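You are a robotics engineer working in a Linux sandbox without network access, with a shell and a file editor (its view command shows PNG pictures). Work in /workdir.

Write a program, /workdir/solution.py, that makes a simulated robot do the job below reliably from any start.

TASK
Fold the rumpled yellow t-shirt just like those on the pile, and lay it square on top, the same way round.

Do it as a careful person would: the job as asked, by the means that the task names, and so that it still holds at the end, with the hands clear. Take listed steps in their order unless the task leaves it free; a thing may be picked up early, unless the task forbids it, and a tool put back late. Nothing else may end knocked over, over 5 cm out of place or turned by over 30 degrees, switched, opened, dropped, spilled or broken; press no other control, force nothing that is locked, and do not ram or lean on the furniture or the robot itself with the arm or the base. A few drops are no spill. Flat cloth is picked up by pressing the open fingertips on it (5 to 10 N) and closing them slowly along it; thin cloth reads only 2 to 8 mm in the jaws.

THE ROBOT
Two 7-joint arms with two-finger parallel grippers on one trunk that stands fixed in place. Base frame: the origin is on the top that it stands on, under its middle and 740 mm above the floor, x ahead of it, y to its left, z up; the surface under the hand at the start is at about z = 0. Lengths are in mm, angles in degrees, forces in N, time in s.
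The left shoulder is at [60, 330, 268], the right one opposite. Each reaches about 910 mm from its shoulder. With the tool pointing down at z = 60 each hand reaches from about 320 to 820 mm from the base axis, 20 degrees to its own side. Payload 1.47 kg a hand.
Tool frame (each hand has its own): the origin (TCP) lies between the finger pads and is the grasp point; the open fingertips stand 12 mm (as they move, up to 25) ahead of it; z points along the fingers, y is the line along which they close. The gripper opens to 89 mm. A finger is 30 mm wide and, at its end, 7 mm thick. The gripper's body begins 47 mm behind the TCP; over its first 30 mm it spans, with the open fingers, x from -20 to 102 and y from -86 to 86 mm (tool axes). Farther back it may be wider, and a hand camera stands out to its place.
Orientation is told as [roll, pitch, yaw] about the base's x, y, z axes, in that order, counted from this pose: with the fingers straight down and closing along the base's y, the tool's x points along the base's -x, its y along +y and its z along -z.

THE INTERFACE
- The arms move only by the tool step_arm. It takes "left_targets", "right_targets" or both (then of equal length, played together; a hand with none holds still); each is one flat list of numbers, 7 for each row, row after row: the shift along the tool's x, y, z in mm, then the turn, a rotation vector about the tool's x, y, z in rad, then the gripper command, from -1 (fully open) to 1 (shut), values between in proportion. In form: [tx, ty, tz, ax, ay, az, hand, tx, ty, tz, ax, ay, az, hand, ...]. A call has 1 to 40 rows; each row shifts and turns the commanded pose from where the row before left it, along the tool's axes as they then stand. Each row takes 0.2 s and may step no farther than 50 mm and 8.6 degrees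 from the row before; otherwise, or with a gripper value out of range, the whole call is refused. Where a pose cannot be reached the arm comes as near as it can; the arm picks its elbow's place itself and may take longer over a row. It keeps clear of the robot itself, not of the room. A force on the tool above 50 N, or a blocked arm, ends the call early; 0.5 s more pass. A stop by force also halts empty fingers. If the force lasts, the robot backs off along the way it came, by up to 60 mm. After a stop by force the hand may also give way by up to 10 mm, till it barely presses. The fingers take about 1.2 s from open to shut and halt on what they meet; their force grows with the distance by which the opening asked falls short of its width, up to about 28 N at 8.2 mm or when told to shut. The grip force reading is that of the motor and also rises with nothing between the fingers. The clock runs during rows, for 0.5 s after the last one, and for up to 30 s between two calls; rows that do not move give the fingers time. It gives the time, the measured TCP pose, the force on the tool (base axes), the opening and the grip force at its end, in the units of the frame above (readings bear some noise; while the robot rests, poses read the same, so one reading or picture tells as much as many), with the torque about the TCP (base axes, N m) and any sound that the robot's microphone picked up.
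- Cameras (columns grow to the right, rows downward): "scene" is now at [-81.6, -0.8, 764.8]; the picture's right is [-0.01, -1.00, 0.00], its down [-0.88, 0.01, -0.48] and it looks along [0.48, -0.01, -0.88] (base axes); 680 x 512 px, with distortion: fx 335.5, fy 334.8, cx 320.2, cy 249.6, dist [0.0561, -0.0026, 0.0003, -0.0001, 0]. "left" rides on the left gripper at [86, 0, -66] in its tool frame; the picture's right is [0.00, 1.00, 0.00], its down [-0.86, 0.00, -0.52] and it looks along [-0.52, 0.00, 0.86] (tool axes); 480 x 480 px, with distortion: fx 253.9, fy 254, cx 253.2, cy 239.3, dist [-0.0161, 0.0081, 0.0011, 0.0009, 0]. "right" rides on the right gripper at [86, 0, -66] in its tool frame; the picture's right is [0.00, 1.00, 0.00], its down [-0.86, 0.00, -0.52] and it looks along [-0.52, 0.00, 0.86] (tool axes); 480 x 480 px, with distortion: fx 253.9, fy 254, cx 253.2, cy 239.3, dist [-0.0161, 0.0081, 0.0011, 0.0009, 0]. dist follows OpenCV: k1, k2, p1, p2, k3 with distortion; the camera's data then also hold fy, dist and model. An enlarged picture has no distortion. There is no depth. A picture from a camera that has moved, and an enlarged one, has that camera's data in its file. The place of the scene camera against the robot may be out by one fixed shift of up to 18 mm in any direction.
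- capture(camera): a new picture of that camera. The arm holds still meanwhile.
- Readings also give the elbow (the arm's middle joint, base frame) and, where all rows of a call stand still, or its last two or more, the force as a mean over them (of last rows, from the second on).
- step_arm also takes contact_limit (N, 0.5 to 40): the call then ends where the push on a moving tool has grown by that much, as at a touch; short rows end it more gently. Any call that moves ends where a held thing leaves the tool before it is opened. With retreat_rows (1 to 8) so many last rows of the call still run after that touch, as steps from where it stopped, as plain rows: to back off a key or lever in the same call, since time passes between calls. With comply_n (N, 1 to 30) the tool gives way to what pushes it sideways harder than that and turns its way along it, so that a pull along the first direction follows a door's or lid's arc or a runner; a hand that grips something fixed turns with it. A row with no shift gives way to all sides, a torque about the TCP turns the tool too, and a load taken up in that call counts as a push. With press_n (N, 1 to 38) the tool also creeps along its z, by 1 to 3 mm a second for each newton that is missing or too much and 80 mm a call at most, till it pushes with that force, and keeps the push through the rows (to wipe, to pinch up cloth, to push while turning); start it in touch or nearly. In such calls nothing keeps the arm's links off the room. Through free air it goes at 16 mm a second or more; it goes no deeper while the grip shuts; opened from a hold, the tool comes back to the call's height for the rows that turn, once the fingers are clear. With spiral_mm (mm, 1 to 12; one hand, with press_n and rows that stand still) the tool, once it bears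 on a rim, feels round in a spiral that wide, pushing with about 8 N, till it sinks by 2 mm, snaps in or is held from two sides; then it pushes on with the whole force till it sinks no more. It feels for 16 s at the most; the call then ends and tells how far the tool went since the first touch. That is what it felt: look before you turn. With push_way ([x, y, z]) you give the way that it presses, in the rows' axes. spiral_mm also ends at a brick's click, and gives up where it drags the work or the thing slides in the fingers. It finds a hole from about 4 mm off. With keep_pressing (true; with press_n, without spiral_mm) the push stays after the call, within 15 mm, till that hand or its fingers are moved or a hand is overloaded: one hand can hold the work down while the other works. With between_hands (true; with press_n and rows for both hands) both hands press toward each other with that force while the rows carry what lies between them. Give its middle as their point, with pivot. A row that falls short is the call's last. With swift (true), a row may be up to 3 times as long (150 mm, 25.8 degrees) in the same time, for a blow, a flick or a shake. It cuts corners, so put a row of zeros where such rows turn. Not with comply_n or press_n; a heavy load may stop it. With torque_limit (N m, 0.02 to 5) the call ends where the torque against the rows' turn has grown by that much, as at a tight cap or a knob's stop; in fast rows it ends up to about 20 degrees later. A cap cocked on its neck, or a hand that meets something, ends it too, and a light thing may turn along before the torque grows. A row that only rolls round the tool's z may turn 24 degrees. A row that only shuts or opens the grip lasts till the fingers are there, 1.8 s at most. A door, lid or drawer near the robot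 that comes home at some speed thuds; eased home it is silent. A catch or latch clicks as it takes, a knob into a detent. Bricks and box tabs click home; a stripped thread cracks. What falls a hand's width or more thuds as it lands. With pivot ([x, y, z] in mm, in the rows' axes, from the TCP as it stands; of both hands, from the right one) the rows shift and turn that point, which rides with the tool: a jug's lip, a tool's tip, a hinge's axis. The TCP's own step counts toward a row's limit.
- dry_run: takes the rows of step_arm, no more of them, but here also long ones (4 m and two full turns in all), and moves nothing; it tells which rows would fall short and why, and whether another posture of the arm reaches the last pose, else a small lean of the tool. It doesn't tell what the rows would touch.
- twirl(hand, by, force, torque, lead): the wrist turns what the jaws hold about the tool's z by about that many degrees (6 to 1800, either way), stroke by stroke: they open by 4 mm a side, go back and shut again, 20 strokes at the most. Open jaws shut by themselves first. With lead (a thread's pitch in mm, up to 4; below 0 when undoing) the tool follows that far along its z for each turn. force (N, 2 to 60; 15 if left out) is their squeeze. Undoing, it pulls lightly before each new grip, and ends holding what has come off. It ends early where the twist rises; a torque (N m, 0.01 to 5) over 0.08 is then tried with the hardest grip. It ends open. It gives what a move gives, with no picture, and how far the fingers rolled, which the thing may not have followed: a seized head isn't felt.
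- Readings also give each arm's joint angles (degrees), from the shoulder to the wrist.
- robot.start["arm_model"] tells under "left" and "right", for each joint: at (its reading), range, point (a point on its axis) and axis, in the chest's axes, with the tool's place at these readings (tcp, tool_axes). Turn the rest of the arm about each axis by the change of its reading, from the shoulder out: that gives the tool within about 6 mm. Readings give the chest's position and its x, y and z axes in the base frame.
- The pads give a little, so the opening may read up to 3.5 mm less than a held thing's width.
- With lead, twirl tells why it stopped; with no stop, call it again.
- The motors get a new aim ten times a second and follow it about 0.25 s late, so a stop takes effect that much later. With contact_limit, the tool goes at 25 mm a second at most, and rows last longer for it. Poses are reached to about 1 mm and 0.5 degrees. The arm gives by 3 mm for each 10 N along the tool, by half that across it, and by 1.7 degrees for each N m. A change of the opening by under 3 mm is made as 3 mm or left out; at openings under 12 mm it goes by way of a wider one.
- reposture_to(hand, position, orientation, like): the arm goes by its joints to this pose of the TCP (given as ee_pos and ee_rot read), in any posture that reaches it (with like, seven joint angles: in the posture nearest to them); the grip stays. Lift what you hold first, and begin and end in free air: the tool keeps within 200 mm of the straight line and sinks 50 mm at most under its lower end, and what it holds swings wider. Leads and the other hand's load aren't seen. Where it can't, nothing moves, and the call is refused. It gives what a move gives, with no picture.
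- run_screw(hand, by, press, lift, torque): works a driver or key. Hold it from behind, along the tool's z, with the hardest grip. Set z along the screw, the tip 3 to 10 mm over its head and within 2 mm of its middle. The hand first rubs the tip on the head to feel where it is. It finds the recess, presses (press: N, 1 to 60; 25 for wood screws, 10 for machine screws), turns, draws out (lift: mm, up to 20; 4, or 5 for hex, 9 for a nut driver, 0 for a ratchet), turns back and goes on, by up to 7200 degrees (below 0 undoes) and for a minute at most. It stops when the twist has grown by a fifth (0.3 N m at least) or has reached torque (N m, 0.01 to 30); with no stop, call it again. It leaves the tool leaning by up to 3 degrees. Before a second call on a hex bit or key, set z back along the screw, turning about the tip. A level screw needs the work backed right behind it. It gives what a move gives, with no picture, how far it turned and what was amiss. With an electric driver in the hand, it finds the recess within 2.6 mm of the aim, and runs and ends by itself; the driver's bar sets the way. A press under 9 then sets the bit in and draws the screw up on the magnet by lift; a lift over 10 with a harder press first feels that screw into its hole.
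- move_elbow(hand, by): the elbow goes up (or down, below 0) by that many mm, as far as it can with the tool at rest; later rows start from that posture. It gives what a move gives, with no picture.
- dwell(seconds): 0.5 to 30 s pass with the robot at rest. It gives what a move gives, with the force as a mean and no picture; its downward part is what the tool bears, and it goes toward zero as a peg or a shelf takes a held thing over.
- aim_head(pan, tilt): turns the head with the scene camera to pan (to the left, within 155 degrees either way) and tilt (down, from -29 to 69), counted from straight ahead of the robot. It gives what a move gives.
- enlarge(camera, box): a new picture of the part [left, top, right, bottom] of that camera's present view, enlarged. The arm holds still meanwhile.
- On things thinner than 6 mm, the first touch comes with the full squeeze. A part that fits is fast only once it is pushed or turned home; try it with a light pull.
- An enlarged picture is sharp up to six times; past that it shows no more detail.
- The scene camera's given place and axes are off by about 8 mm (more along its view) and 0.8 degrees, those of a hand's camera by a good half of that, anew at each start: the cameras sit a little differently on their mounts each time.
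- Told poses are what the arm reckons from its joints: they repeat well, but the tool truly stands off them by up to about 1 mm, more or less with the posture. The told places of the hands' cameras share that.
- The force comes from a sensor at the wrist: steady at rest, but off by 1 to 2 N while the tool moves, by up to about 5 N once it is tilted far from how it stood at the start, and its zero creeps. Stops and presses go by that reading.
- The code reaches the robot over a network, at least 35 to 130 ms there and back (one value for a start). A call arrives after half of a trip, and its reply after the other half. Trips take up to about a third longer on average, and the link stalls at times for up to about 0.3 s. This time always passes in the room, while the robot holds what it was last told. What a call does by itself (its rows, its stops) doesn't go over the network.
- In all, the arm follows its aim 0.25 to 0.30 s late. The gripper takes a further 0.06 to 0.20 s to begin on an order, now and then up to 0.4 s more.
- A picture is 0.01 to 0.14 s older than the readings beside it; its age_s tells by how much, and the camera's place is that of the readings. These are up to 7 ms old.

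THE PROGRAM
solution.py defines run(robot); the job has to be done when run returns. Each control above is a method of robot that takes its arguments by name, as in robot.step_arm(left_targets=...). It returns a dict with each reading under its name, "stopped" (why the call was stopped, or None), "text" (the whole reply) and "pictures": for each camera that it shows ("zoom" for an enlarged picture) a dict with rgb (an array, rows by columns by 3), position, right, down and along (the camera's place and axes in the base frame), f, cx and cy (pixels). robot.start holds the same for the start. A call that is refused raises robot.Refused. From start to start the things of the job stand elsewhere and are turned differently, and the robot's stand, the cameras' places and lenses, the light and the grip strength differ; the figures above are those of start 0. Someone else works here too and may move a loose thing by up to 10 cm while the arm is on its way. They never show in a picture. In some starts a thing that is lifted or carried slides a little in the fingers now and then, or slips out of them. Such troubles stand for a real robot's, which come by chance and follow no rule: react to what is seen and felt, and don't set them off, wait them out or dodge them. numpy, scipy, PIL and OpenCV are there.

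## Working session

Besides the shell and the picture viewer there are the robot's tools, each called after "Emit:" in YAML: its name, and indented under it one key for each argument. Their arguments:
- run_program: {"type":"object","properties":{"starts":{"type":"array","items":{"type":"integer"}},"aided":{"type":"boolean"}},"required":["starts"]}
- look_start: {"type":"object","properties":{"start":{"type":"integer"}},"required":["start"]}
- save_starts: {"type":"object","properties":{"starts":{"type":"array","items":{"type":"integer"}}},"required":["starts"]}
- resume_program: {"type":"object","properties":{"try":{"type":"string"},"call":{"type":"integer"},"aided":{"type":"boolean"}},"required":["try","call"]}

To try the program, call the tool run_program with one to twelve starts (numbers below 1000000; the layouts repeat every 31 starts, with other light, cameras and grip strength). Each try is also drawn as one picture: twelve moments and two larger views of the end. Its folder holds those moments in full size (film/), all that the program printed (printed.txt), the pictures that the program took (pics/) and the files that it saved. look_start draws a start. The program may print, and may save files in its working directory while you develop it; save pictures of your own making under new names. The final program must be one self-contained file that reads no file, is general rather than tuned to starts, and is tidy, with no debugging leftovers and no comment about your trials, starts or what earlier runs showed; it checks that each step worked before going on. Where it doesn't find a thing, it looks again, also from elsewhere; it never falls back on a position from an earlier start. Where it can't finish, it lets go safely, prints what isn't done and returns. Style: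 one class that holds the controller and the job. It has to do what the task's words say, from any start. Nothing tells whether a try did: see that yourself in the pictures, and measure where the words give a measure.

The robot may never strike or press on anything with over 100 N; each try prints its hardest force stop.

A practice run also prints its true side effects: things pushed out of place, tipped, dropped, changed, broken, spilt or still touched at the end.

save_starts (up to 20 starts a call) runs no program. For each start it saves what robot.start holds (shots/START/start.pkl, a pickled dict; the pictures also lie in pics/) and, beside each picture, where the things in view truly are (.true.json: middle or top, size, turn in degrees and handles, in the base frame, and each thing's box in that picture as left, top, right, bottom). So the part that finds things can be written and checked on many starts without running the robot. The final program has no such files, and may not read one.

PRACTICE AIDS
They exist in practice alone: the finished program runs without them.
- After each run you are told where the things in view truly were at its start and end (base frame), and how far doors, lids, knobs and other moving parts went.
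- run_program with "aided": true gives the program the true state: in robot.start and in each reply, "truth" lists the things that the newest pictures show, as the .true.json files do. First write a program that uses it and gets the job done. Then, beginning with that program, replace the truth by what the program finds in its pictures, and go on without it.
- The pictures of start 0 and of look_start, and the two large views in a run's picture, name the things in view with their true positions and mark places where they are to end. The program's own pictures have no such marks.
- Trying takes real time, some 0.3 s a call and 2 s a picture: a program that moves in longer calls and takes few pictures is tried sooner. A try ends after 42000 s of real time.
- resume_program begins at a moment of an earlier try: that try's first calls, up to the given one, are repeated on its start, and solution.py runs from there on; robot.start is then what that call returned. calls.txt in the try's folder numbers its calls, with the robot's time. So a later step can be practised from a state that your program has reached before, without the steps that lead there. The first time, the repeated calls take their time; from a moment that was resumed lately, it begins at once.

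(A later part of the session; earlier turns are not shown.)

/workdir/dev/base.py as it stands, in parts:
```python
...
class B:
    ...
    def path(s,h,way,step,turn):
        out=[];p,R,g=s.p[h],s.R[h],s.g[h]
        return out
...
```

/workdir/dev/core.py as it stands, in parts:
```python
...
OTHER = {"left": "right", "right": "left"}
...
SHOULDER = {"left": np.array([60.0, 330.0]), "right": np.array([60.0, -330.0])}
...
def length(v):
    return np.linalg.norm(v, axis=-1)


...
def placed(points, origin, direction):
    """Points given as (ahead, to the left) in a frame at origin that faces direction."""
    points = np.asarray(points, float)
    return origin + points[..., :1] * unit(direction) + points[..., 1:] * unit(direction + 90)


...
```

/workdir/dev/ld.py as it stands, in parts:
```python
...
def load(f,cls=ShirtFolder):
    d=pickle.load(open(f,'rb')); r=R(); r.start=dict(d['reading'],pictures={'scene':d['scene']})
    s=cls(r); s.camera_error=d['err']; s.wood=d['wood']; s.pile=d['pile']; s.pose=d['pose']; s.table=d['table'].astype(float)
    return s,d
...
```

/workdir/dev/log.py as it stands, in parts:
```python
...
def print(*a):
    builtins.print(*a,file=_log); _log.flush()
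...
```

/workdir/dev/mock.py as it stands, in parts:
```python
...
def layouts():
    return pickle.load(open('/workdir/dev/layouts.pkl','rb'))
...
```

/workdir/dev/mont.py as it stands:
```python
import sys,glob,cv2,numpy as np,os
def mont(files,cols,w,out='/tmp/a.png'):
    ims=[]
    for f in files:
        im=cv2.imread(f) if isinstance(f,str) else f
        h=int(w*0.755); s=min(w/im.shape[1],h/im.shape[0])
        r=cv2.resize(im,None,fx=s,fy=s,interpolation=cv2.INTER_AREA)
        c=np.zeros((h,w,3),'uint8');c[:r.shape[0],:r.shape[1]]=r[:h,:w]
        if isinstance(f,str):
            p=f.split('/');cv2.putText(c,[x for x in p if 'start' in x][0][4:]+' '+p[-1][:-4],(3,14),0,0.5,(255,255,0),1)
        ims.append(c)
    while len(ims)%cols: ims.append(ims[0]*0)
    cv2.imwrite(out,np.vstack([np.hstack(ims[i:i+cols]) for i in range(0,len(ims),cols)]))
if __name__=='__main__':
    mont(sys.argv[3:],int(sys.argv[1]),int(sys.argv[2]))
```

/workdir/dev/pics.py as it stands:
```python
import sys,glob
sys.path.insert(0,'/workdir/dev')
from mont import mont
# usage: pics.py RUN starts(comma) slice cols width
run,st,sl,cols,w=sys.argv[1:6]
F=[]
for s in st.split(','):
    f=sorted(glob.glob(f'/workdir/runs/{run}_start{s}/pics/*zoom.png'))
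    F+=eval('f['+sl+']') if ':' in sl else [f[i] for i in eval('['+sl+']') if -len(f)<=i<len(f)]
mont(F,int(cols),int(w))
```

View /tmp/b.png

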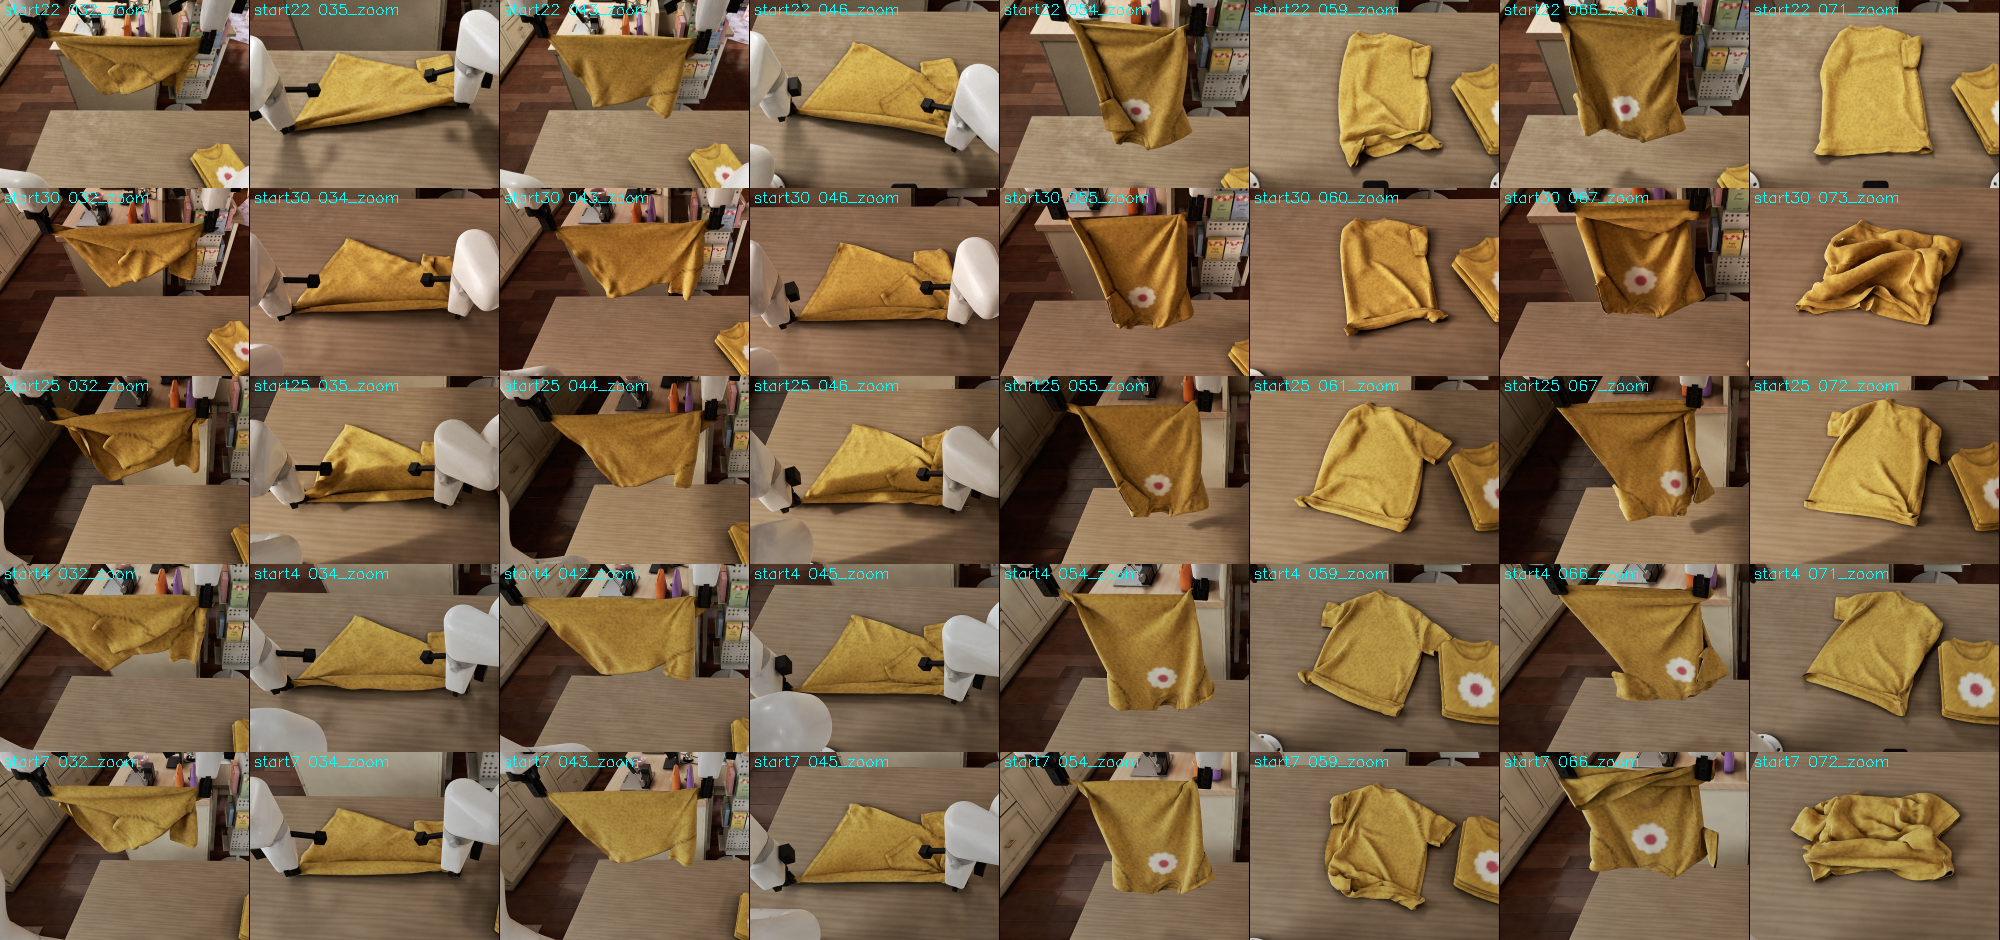

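```bash
cd /workdir; python3 dev/pics.py 009 22,4,25 9,10,11 3 660;  sed -n '/^hanging 452/,/^flat/p' runs/009_start22/log.txt | cut -c1-200
```

```text
hanging 452 309.0 0
place [232.  84. -10.] 132 [ 43.  43.  43. 148. 135. 149. 189.]
t=78.2 {'swift': True} rows=21 
     l [271, 303, 36, 100, 0, 0, 0] at [272.4, 301.5, 34.0] miss 2.7 F [-0.2, -2.3, 0.4] w 3.2 27.8 q [9, -27, -2, 180, -2, 26, 109]
     r [193, -135, 36, 60, 0, 0, 0] at [194.1, -136.9, 36.2] miss 2.3 F [0.5, 2.0, -0.1] w 4.0 27.6 q [29, -24, 36, 175, 30, 28, -24]
zoom ([[512.0, 158.0, 2.0], [273.0, 302.0, 25.0], [357.0, -24.0, 13.0], [434.0, -151.0, 7.0]], [199.0, -123.0, 2.0], 0.59)
dump L05
match [ 379.  229. -121.] 451 {'hem': 1, 'sleeve': 0, 'cuff': 0, 'any': 1} {'left': np.float64(-7.690085803711959), 'right': np.float64(408.9778390117916)}
t=80.1  rows=1 
     r [194, -137, 36, 60, 0, 0, 45] at [193.7, -137.4, 35.4] miss 1.0 F [0.2, 0.1, 0.0] w 44.8 0.1 q [29, -24, 36, 175, 30, 28, -24]
take {'right': [494.0, 151.0, 30.0, 27.0, 0.0, 0.0, 50.0]} 42
t=82.7 {'swift': True} rows=10 
     r [494, 151, 30, 27, 0, 0, 50] at [494.6, 150.1, 29.6] miss 1.4 F [0.3, 0.1, 0.2] w 50.8 0.0 q [28, 52, 28, 79, -26, 56, 35]
t=90.7 {'press_n': 7} rows=6 
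     r [494, 151, 30, 27, 0, 0, 0] at [494.6, 152.7, 26.8] miss 4.1 F [-1.1, 0.7, 7.7] w 4.4 9.8 q [29, 52, 28, 78, -26, 55, 35]
t=94.1 {'swift': True} rows=14 
     l [463, 186, 520, 80, 0, 0, 0] at [465.6, 184.4, 519.4] miss 3.0 F [0.1, -0.2, -0.1] w 3.2 27.8 q [14, 4, 6, 62, -1, 114, 100]
     r [419, -63, 520, -100, 0, 0, 0] at [418.0, -61.6, 515.6] miss 4.8 F [0.7, 0.2, -0.7] w 4.4 9.5 q [27, 8, 12, 57, -2, 115, 139]
t=96.0 {'contact_limit': 3} rows=32 STOP stopped in row 7 (right hand): the force on the tool changed by as much as was asked; the 
     l [490, 337, 520, 80, 0, 0, 0] at [468.8, 205.0, 519.1] miss 133.6 F [-0.5, -2.7, -0.3] w 3.2 27.7 q [13, 4, 5, 63, 0, 114, 98]
     r [392, -214, 520, -100, 0, 0, 0] at [415.0, -83.8, 517.8] miss 132.6 F [0.8, 2.9, -0.1] w 4.4 9.9 q [25, 4, 11, 62, -1, 114, 135]
zoom ([[409.0, -110.0, 498.0], [469.0, 206.0, 510.0], [401.0, 132.0, 198.0], [447.0, -67.0, 184.0]], [427.0, 69.0, 110.0], 0.11)
hanging 294 453.0 3006
place [172.   0.   0.] 436 [ 37.  44. 267.  40. 107.  32.  40. 107.  32. 165.]
t=102.3 {'swift': True} rows=27 
     l [186, 143, 36, 94, 0, 0, 0] at [185.6, 145.0, 36.4] miss 2.3 F [0.0, -2.0, 0.4] w 3.2 28.0 q [40, -26, 24, 178, 22, 27, 136]
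     r [186, -143, 36, -94, 0, 0, 0] at [187.5, -143.4, 35.2] miss 1.6 F [0.6, 2.2, 0.9] w 4.4 9.7 q [39, -25, 25, 177, 23, 27, 135]
t=104.4  rows=1 
     l [186, 145, 36, 94, 0, 0, 45] at [185.5, 144.8, 36.5] miss 0.2 F [0.0, 0.0, 0.0] w 44.8 0.1 q [40, -25, 24, 178, 22, 28, 136]
     r [186, -143, 36, -94, 0, 0, 45] at [186.4, -143.5, 34.9] miss 0.9 F [0.2, -0.1, 0.2] w 45.6 0.1 q [39, -25, 25, 177, 23, 27, 136]
t=107.0 {'swift': True} rows=7 
     l [370, 340, 330, 0, 0, 0, 50] at [371.5, 338.6, 328.5] miss 2.5 F [-0.2, 0.0, 0.0] w 50.8 0.1 q [47, -41, -33, 129, -21, 88, 22]
     r [370, -340, 330, 0, 0, 0, 50] at [370.8, -339.6, 329.5] miss 1.0 F [0.1, 0.2, 0.0] w 48.4 0.0 q [45, -41, -32, 129, -20, 88, 20]
zoom ([[186.0, -172.0, 4.0], [126.0, 49.0, 13.0], [419.0, 69.0, 1.0], [481.0, -125.0, 16.0]], [544.0, 11.0, 2.0], 0.64)
dump L06
flat [153. -17.  10.] -177 0.816 0.0
```

View /tmp/a.png

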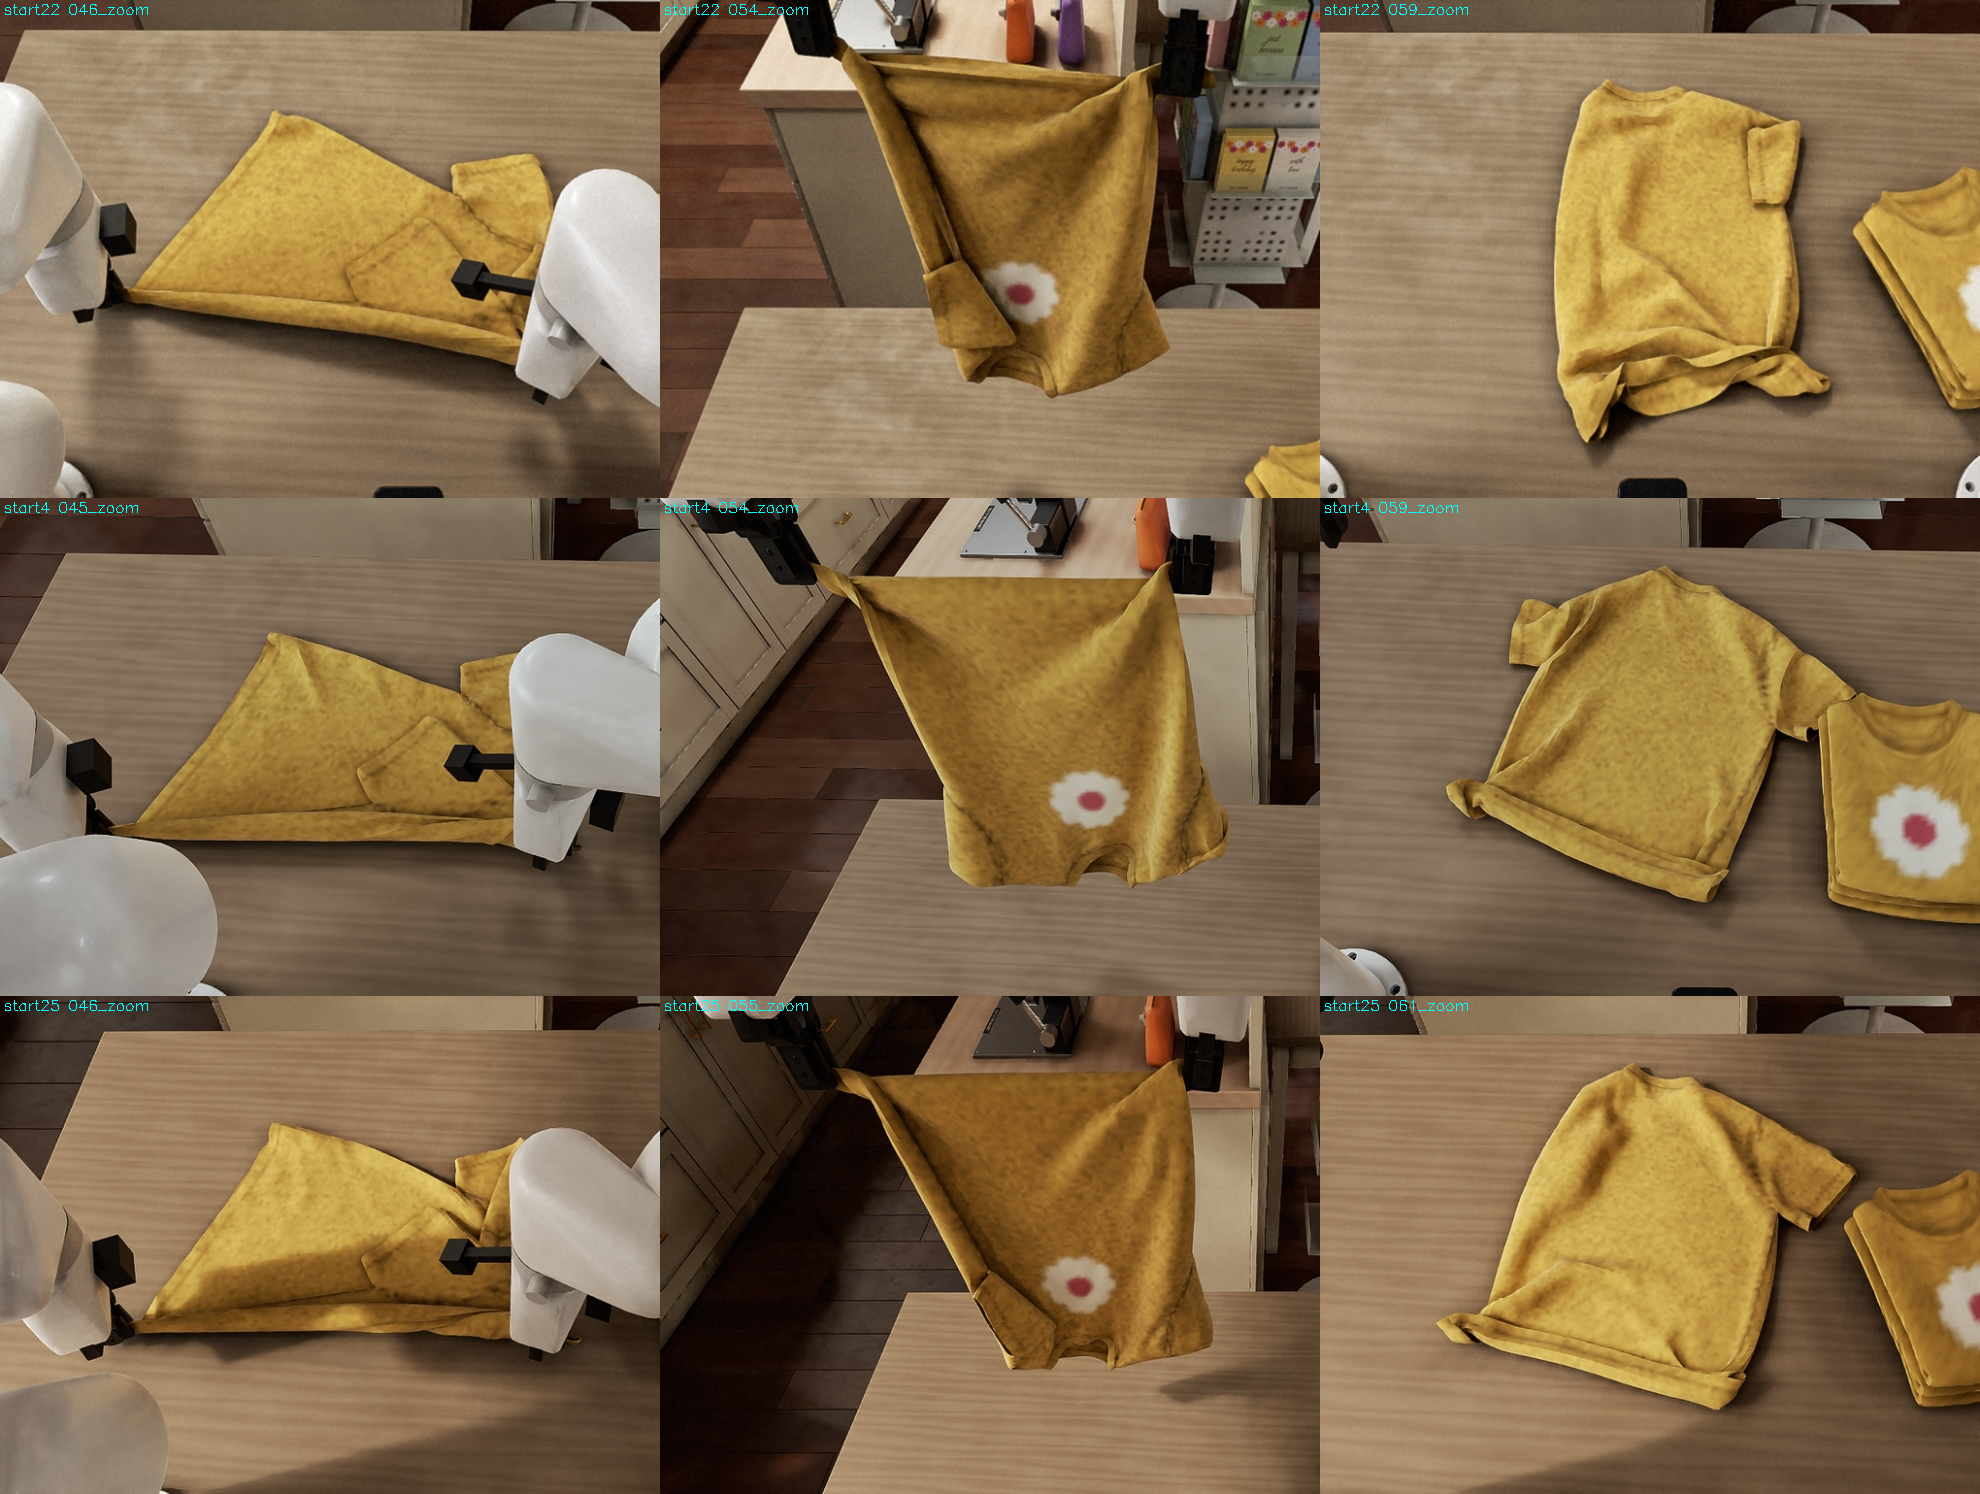

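```bash
cd /workdir; python3 dev/pics.py 009 30,22,25,18 -8: 8 250; cp /tmp/a.png /tmp/b.png; python3 dev/pics.py 009 30 -6: 3 660;  sed -n '/^hanging 316/,$p' runs/009_start30/log.txt | cut -c1-200; for k in 22 30 8; do grep '^t=' runs/009_start$k/log.txt | awk '{split($1,a,"="); if ($0 ~ /press_n/) printf "%.1f ", a[2]-p; p=a[2]} END {print ""}'; done
```

```text
hanging 316 456.0 0
place [664.  84. 180.] 1588 [ 42.  42.  85.  36.  18.  36.  36.  40.  21. 134.]
t=213.9 {'swift': True} rows=29 
     l [650, 238, 36, 50, 0, 0, 0] at [648.4, 240.4, 35.6] miss 2.8 F [-0.5, -2.3, -0.3] w 4.4 27.8 q [14, 38, -7, 96, 6, 46, 55]
     r [650, -70, 36, 130, 0, 0, 0] at [647.0, -71.7, 36.3] miss 3.5 F [0.1, 2.4, 0.0] w 2.7 7.4 q [26, 47, -3, 81, 3, 53, -107]
t=215.6  rows=1 
     l [648, 240, 36, 50, 0, 0, 45] at [649.0, 241.0, 35.1] miss 1.0 F [-0.2, 0.3, -0.1] w 44.7 0.1 q [15, 38, -7, 97, 6, 46, 55]
     r [647, -72, 36, 130, -1, 0, 45] at [648.6, -74.3, 35.7] miss 3.1 F [0.0, 0.0, 0.4] w 45.1 0.0 q [26, 47, -3, 81, 3, 53, -108]
t=218.6 {'swift': True} rows=9 
     l [370, 340, 330, 0, 0, 0, 50] at [369.2, 340.1, 328.6] miss 1.6 F [-0.2, 0.4, -0.1] w 50.8 0.1 q [14, -34, -11, 131, -7, 83, 5]
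     r [370, -340, 330, 0, 0, 0, 50] at [370.0, -339.5, 330.7] miss 0.9 F [0.1, 0.0, 0.1] w 51.2 0.0 q [16, -34, -13, 130, -7, 84, 6]
zoom ([[671.0, 263.0, 3.0], [655.0, -51.0, 8.0], [349.0, -50.0, 1.0], [380.0, 262.0, 1.0]], [250.0, 138.0, 2.0], 0.88)
dump L11
flat [669.  98. 175.] 739 0.997 0.0
side 1 47 [array([ -3., 147.]), array([349., 191.])]
t=221.8 {'swift': True} rows=11 
     r [647, -34, 30, -50, 0, 0, 50] at [646.6, -33.3, 30.3] miss 0.3 F [-0.2, 0.0, 0.1] w 51.2 0.1 q [27, 50, -1, 76, 0, 54, 76]
     l [312, -44, 30, -110, 0, 0, 50] at [312.1, -43.1, 28.8] miss 2.1 F [-0.9, 0.0, 2.6] w 50.8 0.1 q [52, 17, 4, 133, -3, 30, -51]
t=230.3 {'press_n': 7} rows=6 
     r [647, -34, 30, -50, 0, 0, 0] at [646.8, -32.7, 26.4] miss 4.2 F [-3.5, -1.0, 7.9] w 3.1 7.1 q [27, 51, -1, 75, 1, 54, 76]
     l [312, -44, 29, -110, 0, 0, 0] at [313.9, -45.8, 30.5] miss 3.1 F [2.1, 0.4, 7.5] w 4.8 28.4 q [52, 17, 4, 133, -4, 30, -51]
t=232.6  rows=8 
     r [649, 42, 44, -50, -2, -20, 0] at [648.6, 41.7, 38.9] miss 4.7 F [-2.7, 0.2, 0.5] w 2.7 6.1 q [41, 64, -8, 51, -9, 68, 91]
     l [325, 110, 43, -110, -2, -20, 0] at [322.5, 112.3, 41.4] miss 3.3 F [2.4, -0.9, 0.5] w 4.4 27.5 q [38, -3, -1, 159, 53, 21, -122]
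t=234.0  rows=1 
     r [649, 42, 39, -50, -1, -20, 40] at [649.6, 41.2, 38.3] miss 1.3 F [-0.1, -0.1, 0.1] w 39.9 0.1 q [41, 64, -8, 50, -9, 69, 90]
     l [322, 112, 41, -110, -2, -20, 40] at [321.9, 112.0, 40.0] miss 1.6 F [0.1, 0.0, 0.1] w 39.7 0.1 q [38, -3, -1, 159, 52, 21, -120]
t=236.9 {'swift': True} rows=8 
     r [370, -340, 330, 0, 0, 0, 50] at [369.7, -340.6, 328.3] miss 1.8 F [-0.2, -0.1, 0.3] w 51.2 0.1 q [25, -36, -19, 130, -11, 84, 10]
     l [370, 340, 330, 0, 0, 0, 50] at [371.3, 337.8, 329.4] miss 2.6 F [0.0, 0.2, -0.5] w 49.6 0.0 q [-11, -32, 7, 130, 3, 83, -5]
zoom ([[676.0, 257.0, 2.0], [634.0, 16.0, 11.0], [323.0, 84.0, 9.0], [380.0, 262.0, 1.0]], [249.0, 143.0, 2.0], 0.64)
dump L12
edges [-149. -150. -152. -153. -155. -158. -160. -162. -180. -188. -190. -170.
 -128.] [91. 82. 78. 77. 79. 74. 68. 67. 63. 60. 59. 58. 59.]
side -1 200 [array([   3., -156.]), array([ 339., -188.])]
t=240.7 {'swift': True} rows=11 
     l [664, 241, 30, 40, 0, 0, 50] at [664.7, 241.5, 31.7] miss 1.9 F [-0.2, 0.3, -0.4] w 49.6 0.0 q [-2, 41, 12, 92, -11, 47, 55]
     r [351, 294, 30, 100, 0, 0, 50] at [352.2, 294.4, 31.8] miss 2.2 F [-0.2, 0.0, 0.5] w 48.1 0.2 q [61, 58, 8, 62, -8, 60, -32]
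t=250.0 {'press_n': 7} rows=6 
     l [664, 241, 30, 40, 0, 0, 0] at [666.6, 240.1, 26.8] miss 4.8 F [-0.7, -0.3, 6.3] w 4.8 8.0 q [-2, 42, 12, 92, -11, 46, 55]
     r [351, 294, 32, 100, 0, 0, 0] at [352.5, 294.5, 30.1] miss 2.7 F [2.3, 0.3, 7.2] w 5.2 28.2 q [60, 58, 8, 63, -8, 59, -32]
t=252.3  rows=8 
     l [656, 145, 43, 40, 2, 20, 0] at [654.0, 146.4, 37.1] miss 6.3 F [-2.1, 0.5, 0.4] w 4.8 7.8 q [21, 48, 3, 78, -24, 63, 76]
     r [338, 144, 43, 100, 2, 20, 0] at [336.3, 144.0, 40.1] miss 3.5 F [1.6, 0.5, 2.5] w 5.2 27.8 q [37, 26, 21, 126, 5, 12, -50]
t=253.7  rows=1 
     l [654, 146, 37, 40, 1, 20, 40] at [653.7, 146.1, 37.0] miss 0.4 F [-0.6, 0.4, -0.1] w 39.7 0.1 q [21, 48, 3, 79, -24, 62, 77]
     r [336, 144, 40, 100, 1, 20, 40] at [336.4, 143.2, 38.4] miss 1.9 F [-0.4, 0.2, 1.2] w 39.9 0.0 q [37, 26, 21, 127, 5, 12, -50]
t=256.6 {'swift': True} rows=8 
     l [370, 340, 330, 0, 0, 0, 50] at [369.3, 339.2, 329.0] miss 1.5 F [-0.2, -0.1, -0.2] w 49.6 0.1 q [6, -33, -5, 130, -3, 83, 2]
     r [370, -340, 330, 0, 0, 0, 50] at [371.3, -341.0, 328.5] miss 2.2 F [-0.1, 0.0, 0.2] w 51.2 0.0 q [-3, -33, 1, 130, 0, 83, -3]
zoom ([[666.0, 164.0, 22.0], [641.0, 22.0, 11.0], [320.0, 71.0, 9.0], [362.0, 140.0, 9.0]], [253.0, 135.0, 11.0], 0.39)
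dump L13
edges [-66. -70. -69. -71. -68. -64. -59. -53. -50. -48. -53. -47. -48.] [89. 78. 78. 83. 85. 81. 80. 81. 79. 74. 72. 71. 67.]
strip [667.7  91.7 176.2] length 456.94092829915473 width [155. 148. 147. 154. 153. 145. 139. 134. 129. 122. 125. 118. 115.]
half 221 182.4414092042799
t=260.0 {'swift': True} rows=10 
     l [681, 159, 34, 41, -17, -14, 50] at [681.7, 158.6, 34.3] miss 0.9 F [-0.3, 0.1, 0.1] w 49.6 0.1 q [9, 62, 0, 54, 16, 79, 46]
     r [642, 34, 34, -49, -14, 17, 50] at [642.9, 34.3, 33.5] miss 0.8 F [0.1, -0.1, 0.6] w 50.8 0.5 q [19, 66, 14, 49, 9, 72, 71]
t=268.1 {'press_n': 7} rows=6 
     l [681, 159, 34, 41, -17, -14, 0] at [680.4, 155.8, 28.7] miss 6.6 F [-0.2, -0.5, 7.0] w 2.3 4.8 q [10, 61, 0, 56, 17, 77, 45]
     r [642, 34, 34, -49, -14, 17, 0] at [641.3, 37.6, 29.6] miss 5.8 F [-1.6, -0.6, 7.3] w 4.4 27.7 q [19, 67, 14, 48, 9, 72, 72]
t=273.5  rows=20 
     l [267, 186, 51, 41, 29, -22, 0] at [330.2, 184.8, 102.5] miss 81.4 F [0.0, 0.3, 0.0] w 2.1 4.6 q [39, -30, -40, 181, -53, -3, 94]
     r [284, 57, 48, -49, 31, 18, 0] at [333.7, 51.9, 82.3] miss 60.9 F [-0.4, -0.4, 0.2] w 4.0 27.5 q [121, 21, -73, 144, -70, -8, 175]
TIMEOUT
8.0 3.6 3.6 8.0 8.2 4.4 4.2 3.0 8.6 8.0 4.0 4.3 
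4.2 4.5 8.5 8.0 3.3 3.5 4.4 9.9 8.6 8.5 9.3 8.1 
4.9 3.5 8.1 4.9 8.5 4.3 7.8 8.3 8.1 8.5 8.9 
```

View /tmp/a.png

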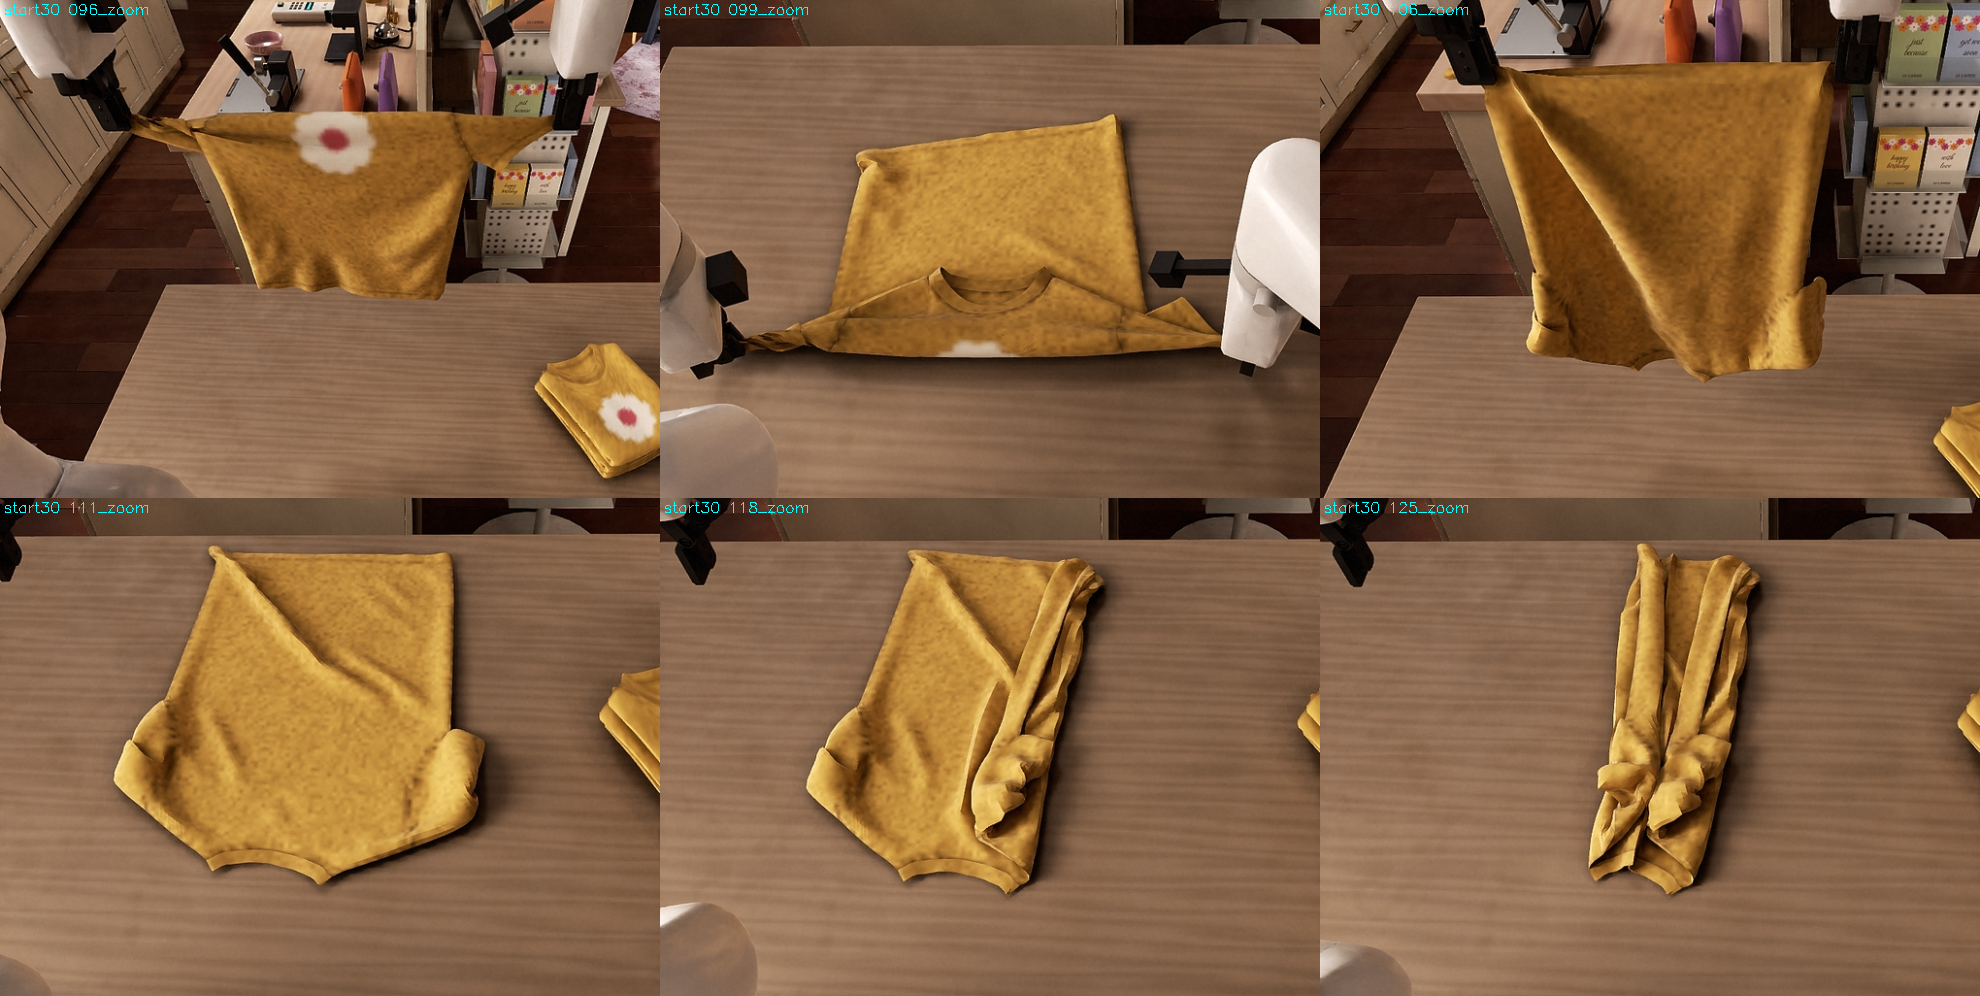

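View /tmp/b.png

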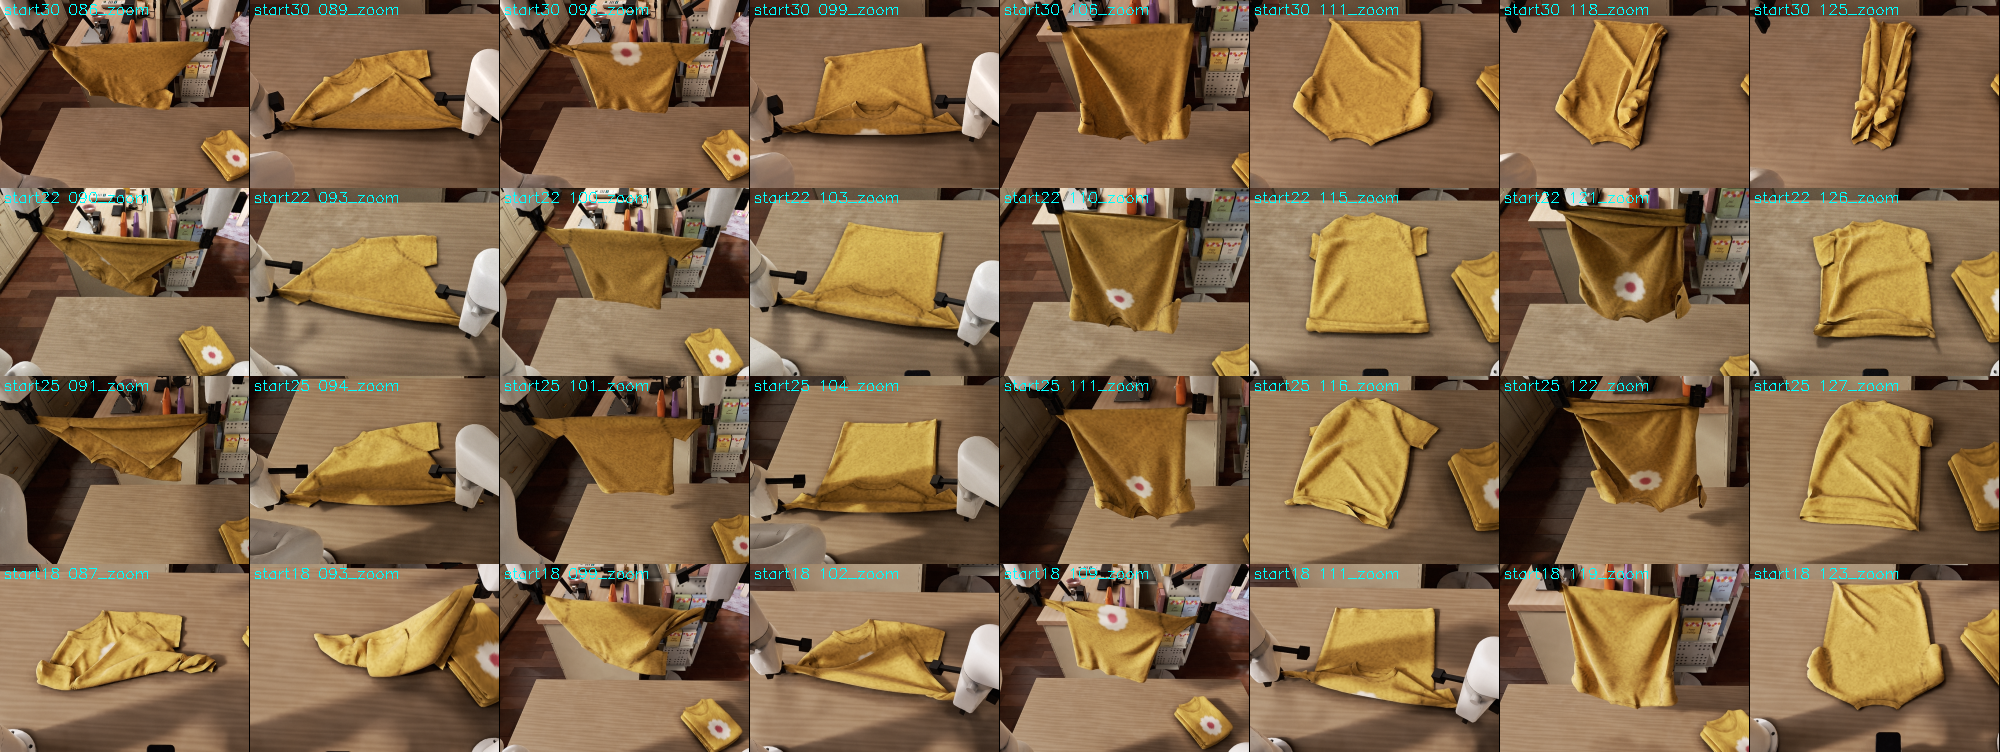

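```bash
cd /workdir; cat dev/p1.py; cut -c1-260 runs/005_start4/log.txt 2>/dev/null | head -70; cat dev/kin.py; python3 - <<'EOF'
import pickle,numpy as np,sys
sys.path.insert(0,'/workdir/dev')
from core import *
L=pickle.load(open('/workdir/dev/layouts.pkl','rb'))
for k in range(31):
    p=L[k]['pile']; near='left' if p[1]>0 else 'right'; far=OTHER[near]
    sg=max((1,-1),key=lambda s:-length(placed([0,s*70],p[:2],p[2])-SHOULDER[far]))
    C=placed([[110,70*sg],[-100,70*sg],[110,-70*sg],[-100,-70*sg]],p[:2],p[2])
    print(k,np.round(p).astype(int),'far hand: collar,fold',length(C[:2]-SHOULDER[far]).round(),'its fold pt to other base',length(C[1]-SHOULDER[near]).round(),'near hand',length(C[2:]-SHOULDER[near]).round(), C[1].round())
EOF
```

```text
class Probe(Logged):
    @staticmethod
    def reach_lean(hand,points): return np.zeros(points.shape[:-1]+(2,))
    def first_short(s,h,path):
        rows=s.targets(h,np.array(path))
        t=s.robot.dry_run(**{h+'_targets':rows})['text']
        return t
    def job(s):
        import re
        for h in HANDS: s.pose[h]=s.parked(h); s.adopt(h)
        R=[200,180,170,160,150,140,130,120,110,100,90]
        t0=time.time()
        for az in(-15,35):
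          for tw in(0,90,-90,160):
            out=[]
            for ln in(-10,0,10,20,30,40):
                P=lambda r,z,l=ln,t=tw:np.r_[SHOULDER['right']+r*unit(az),z,az+t,-l*unit(az),10]
                path=[P(380,330,0,tw/2),P(380,330,0),P(300,220)]+[P(r,100) for r in R]
                t=s.first_short('right',path); m=re.search(r'rows? (\d+)',t.split('short')[-1] if 'short' in t else '')
                m=re.search(r'short: rows? (\d+)[^(]*\(([^)]*)',t)
                out.append((ln,([380,380,300]+R)[int(m[1])-1],m[2][-42:]) if m else (ln,t[:40]))
            print('right az',az,'tw',tw,out)
        for p in([161,-316],[187,-371],[202,-355],[174,-205]):
          for hd in(0,-90,-180):
            out=[]
            for ln in((0,0),(0,-25),(-15,-20),(-25,0),(15,-25)):
                P=lambda dx,z,f=1:np.r_[p[0]+dx,p[1],z,hd,np.array(ln)*f,10]
                path=[np.r_[400,0,330,hd/2,0,-15,10],np.r_[p[0]+200,p[1],300,hd,0,-35,10],P(100,200),P(40,110),P(20,100),P(0,100)]
                t=s.first_short('left',path); m=re.search(r'short: rows? (\d+)[^(]*\(([^)]*)',t)
                out.append((ln,m[1],m[2][-36:]) if m else (ln,'ok'))
            print('left',p,hd,out)
        print(t, time.time()-t0, t0)
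def run(robot): Probe(robot).job()
import numpy as np,pickle
from scipy.spatial.transform import Rotation as Rot
R0=np.diag([-1.,1,-1])
def rpy(r,p,y): return Rot.from_euler('xyz',[r,p,y],degrees=True).as_matrix()@R0
M=pickle.load(open('/workdir/shots/0/start.pkl','rb'))['arm_model']
CH=np.array([0,0,268.])
def rod(a,t):
    K=np.array([[0,-a[2],a[1]],[a[2],0,-a[0]],[-a[1],a[0],0]]);return np.eye(3)+np.sin(t)*K+(1-np.cos(t))*K@K
def fk(h,q):
    m=M[h];R=np.eye(3);t=np.zeros(3);A=[];P=[]
    for a,p,d in zip(np.array(m['axis']),np.array(m['point']),np.radians(np.array(q)-m['at'])):
        a=a/np.linalg.norm(a)
        A.append(R@a);P.append(R@p+t+CH);Q=rod(a,d)
        t=t+R@(p-Q@p);R=R@Q
    return R@m['tcp']+t+CH,R@np.array(m['tool_axes']).T,np.array(A),np.array(P)
def ik(h,p,R,q,it=60):
    q=np.array(q,float);lo,hi=np.array(M[h]['range']).T
    for i in range(it):
        x,Q,A,P=fk(h,q)
        e=np.r_[(p-x)/300,Rot.from_matrix(R@Q.T).as_rotvec()]
        if np.abs(e).max()<1e-3:break
        J=np.vstack([np.cross(A,x-P).T/300,A.T])
        w=np.ones(7)
        for k in range(2):
            dq=np.degrees(w*((J*w).T@np.linalg.solve((J*w)@(J*w).T+1e-3*np.eye(6),e)))
            w=np.where(((q>=hi-1)&(dq>0))|((q<=lo+1)&(dq<0)),0,w)
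        dq*=min(1,10/max(np.abs(dq).max(),1e-9))
        q=np.clip(q+dq,lo+1,hi-1)
    x,Q,A,P=fk(h,q)
    return q,np.linalg.norm(x-p),np.degrees(Rot.from_matrix(R@Q.T).magnitude())
if __name__=='__main__':
    q0=M['left']['at']
    print(fk('left',[96.8, -8.0, -38.6, 137.7, -6.9, 49.0, -116.9])[0])
    for pitch,yaw in((0,0),(-30,-30),(-60,-30),(-90,-30)):
      print(pitch,yaw,'max z at rows x, cols y')
      for x in(250,350,450,550,650):
        row=[]
        for y in(300,150,0,-150,-300):
            best=-1;q=q0
            for z in range(20,1100,40):
                q,e,a=ik('left',np.array([x,y,z]),rpy(0,pitch,yaw),q)
                if e<2 and a<1:best=z
            row.append(best)
        print(x,row)
0 [ 280 -265  -29] far hand: collar,fold [684. 513.] its fold pt to other base 241.0 near hand [287. 112.] [ 226. -155.]
1 [ 518 -266   68] far hand: collar,fold [638. 752.] its fold pt to other base 356.0 near hand [581. 489.] [ 416. -332.]
2 [ 302 -238   31] far hand: collar,fold [542. 572.] its fold pt to other base 157.0 near hand [383. 193.] [ 180. -230.]
3 [ 302 -350    3] far hand: collar,fold [697. 631.] its fold pt to other base 146.0 near hand [365. 174.] [ 198. -285.]
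4 [ 274 -212   -4] far hand: collar,fold [582. 480.] its fold pt to other base 228.0 near hand [321. 122.] [ 179. -135.]
5 [ 318 -359  -25] far hand: collar,fold [776. 616.] its fold pt to other base 211.0 near hand [356. 147.] [ 257. -253.]
6 [ 515 -295   21] far hand: collar,fold [745. 684.] its fold pt to other base 343.0 near hand [583. 392.] [ 397. -265.]
7 [ 328 -267  -19] far hand: collar,fold [691. 536.] its fold pt to other base 254.0 near hand [351. 153.] [ 256. -168.]
8 [305 484 201] far hand: collar,fold [729. 865.] its fold pt to other base 384.0 near hand [215. 404.] [423. 454.]
9 [ 390 -361   25] far hand: collar,fold [706. 702.] its fold pt to other base 210.0 near hand [462. 302.] [ 270. -340.]
10 [646 104  96] far hand: collar,fold [736. 619.] its fold pt to other base 623.0 near hand [653. 738.] [586.  -3.]
11 [331 433 207] far hand: collar,fold [682. 843.] its fold pt to other base 401.0 near hand [182. 390.] [452. 416.]
12 [ 261 -313    2] far hand: collar,fold [647. 585.] its fold pt to other base 129.0 near hand [317. 118.] [ 159. -247.]
13 [ 280 -408  -22] far hand: collar,fold [795. 654.] its fold pt to other base 155.0 near hand [348. 146.] [ 214. -306.]
14 [ 367 -277   -6] far hand: collar,fold [693. 569.] its fold pt to other base 253.0 near hand [410. 200.] [ 275. -197.]
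15 [303 436 197] far hand: collar,fold [685. 812.] its fold pt to other base 366.0 near hand [183. 377.] [419. 398.]
16 [ 301 -444   -4] far hand: collar,fold [796. 712.] its fold pt to other base 151.0 near hand [395. 223.] [ 206. -367.]
17 [391 372 151] far hand: collar,fold [723. 706.] its fold pt to other base 390.0 near hand [311. 456.] [445. 262.]
18 [ 320 -341   30] far hand: collar,fold [641. 675.] its fold pt to other base 138.0 near hand [391. 241.] [ 198. -330.]
19 [ 280 -205  -18] far hand: collar,fold [610. 461.] its fold pt to other base 266.0 near hand [304. 137.] [ 207. -108.]
20 [ 373 -374  -26] far hand: collar,fold [819. 649.] its fold pt to other base 261.0 near hand [412. 203.] [ 314. -267.]
21 [ 396 -252   -7] far hand: collar,fold [695. 557.] its fold pt to other base 293.0 near hand [437. 229.] [ 305. -170.]
22 [ 283 -331   18] far hand: collar,fold [639. 634.] its fold pt to other base 112.0 near hand [351. 179.] [ 166. -295.]
23 [379 208 163] far hand: collar,fold [539. 592.] its fold pt to other base 451.0 near hand [235. 443.] [454. 112.]
24 [ 321 -415  -16] far hand: collar,fold [806. 676.] its fold pt to other base 184.0 near hand [393. 192.] [ 244. -320.]
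25 [ 331 -249   13] far hand: collar,fold [606. 556.] its fold pt to other base 202.0 near hand [396. 190.] [ 218. -203.]
26 [ 293 -505   19] far hand: collar,fold [798. 810.] its fold pt to other base 183.0 near hand [414. 318.] [ 176. -471.]
27 [ 380 -116  -10] far hand: collar,fold [592. 429.] its fold pt to other base 381.0 near hand [435. 265.] [294. -30.]
28 [ 403 -310   12] far hand: collar,fold [701. 636.] its fold pt to other base 240.0 near hand [466. 269.] [ 291. -262.]
29 [ 399 -183   -4] far hand: collar,fold [640. 500.] its fold pt to other base 331.0 near hand [449. 249.] [ 304. -106.]
30 [ 367 -325   27] far hand: collar,fold [659. 665.] its fold pt to other base 187.0 near hand [437. 270.] [ 246. -308.]
```

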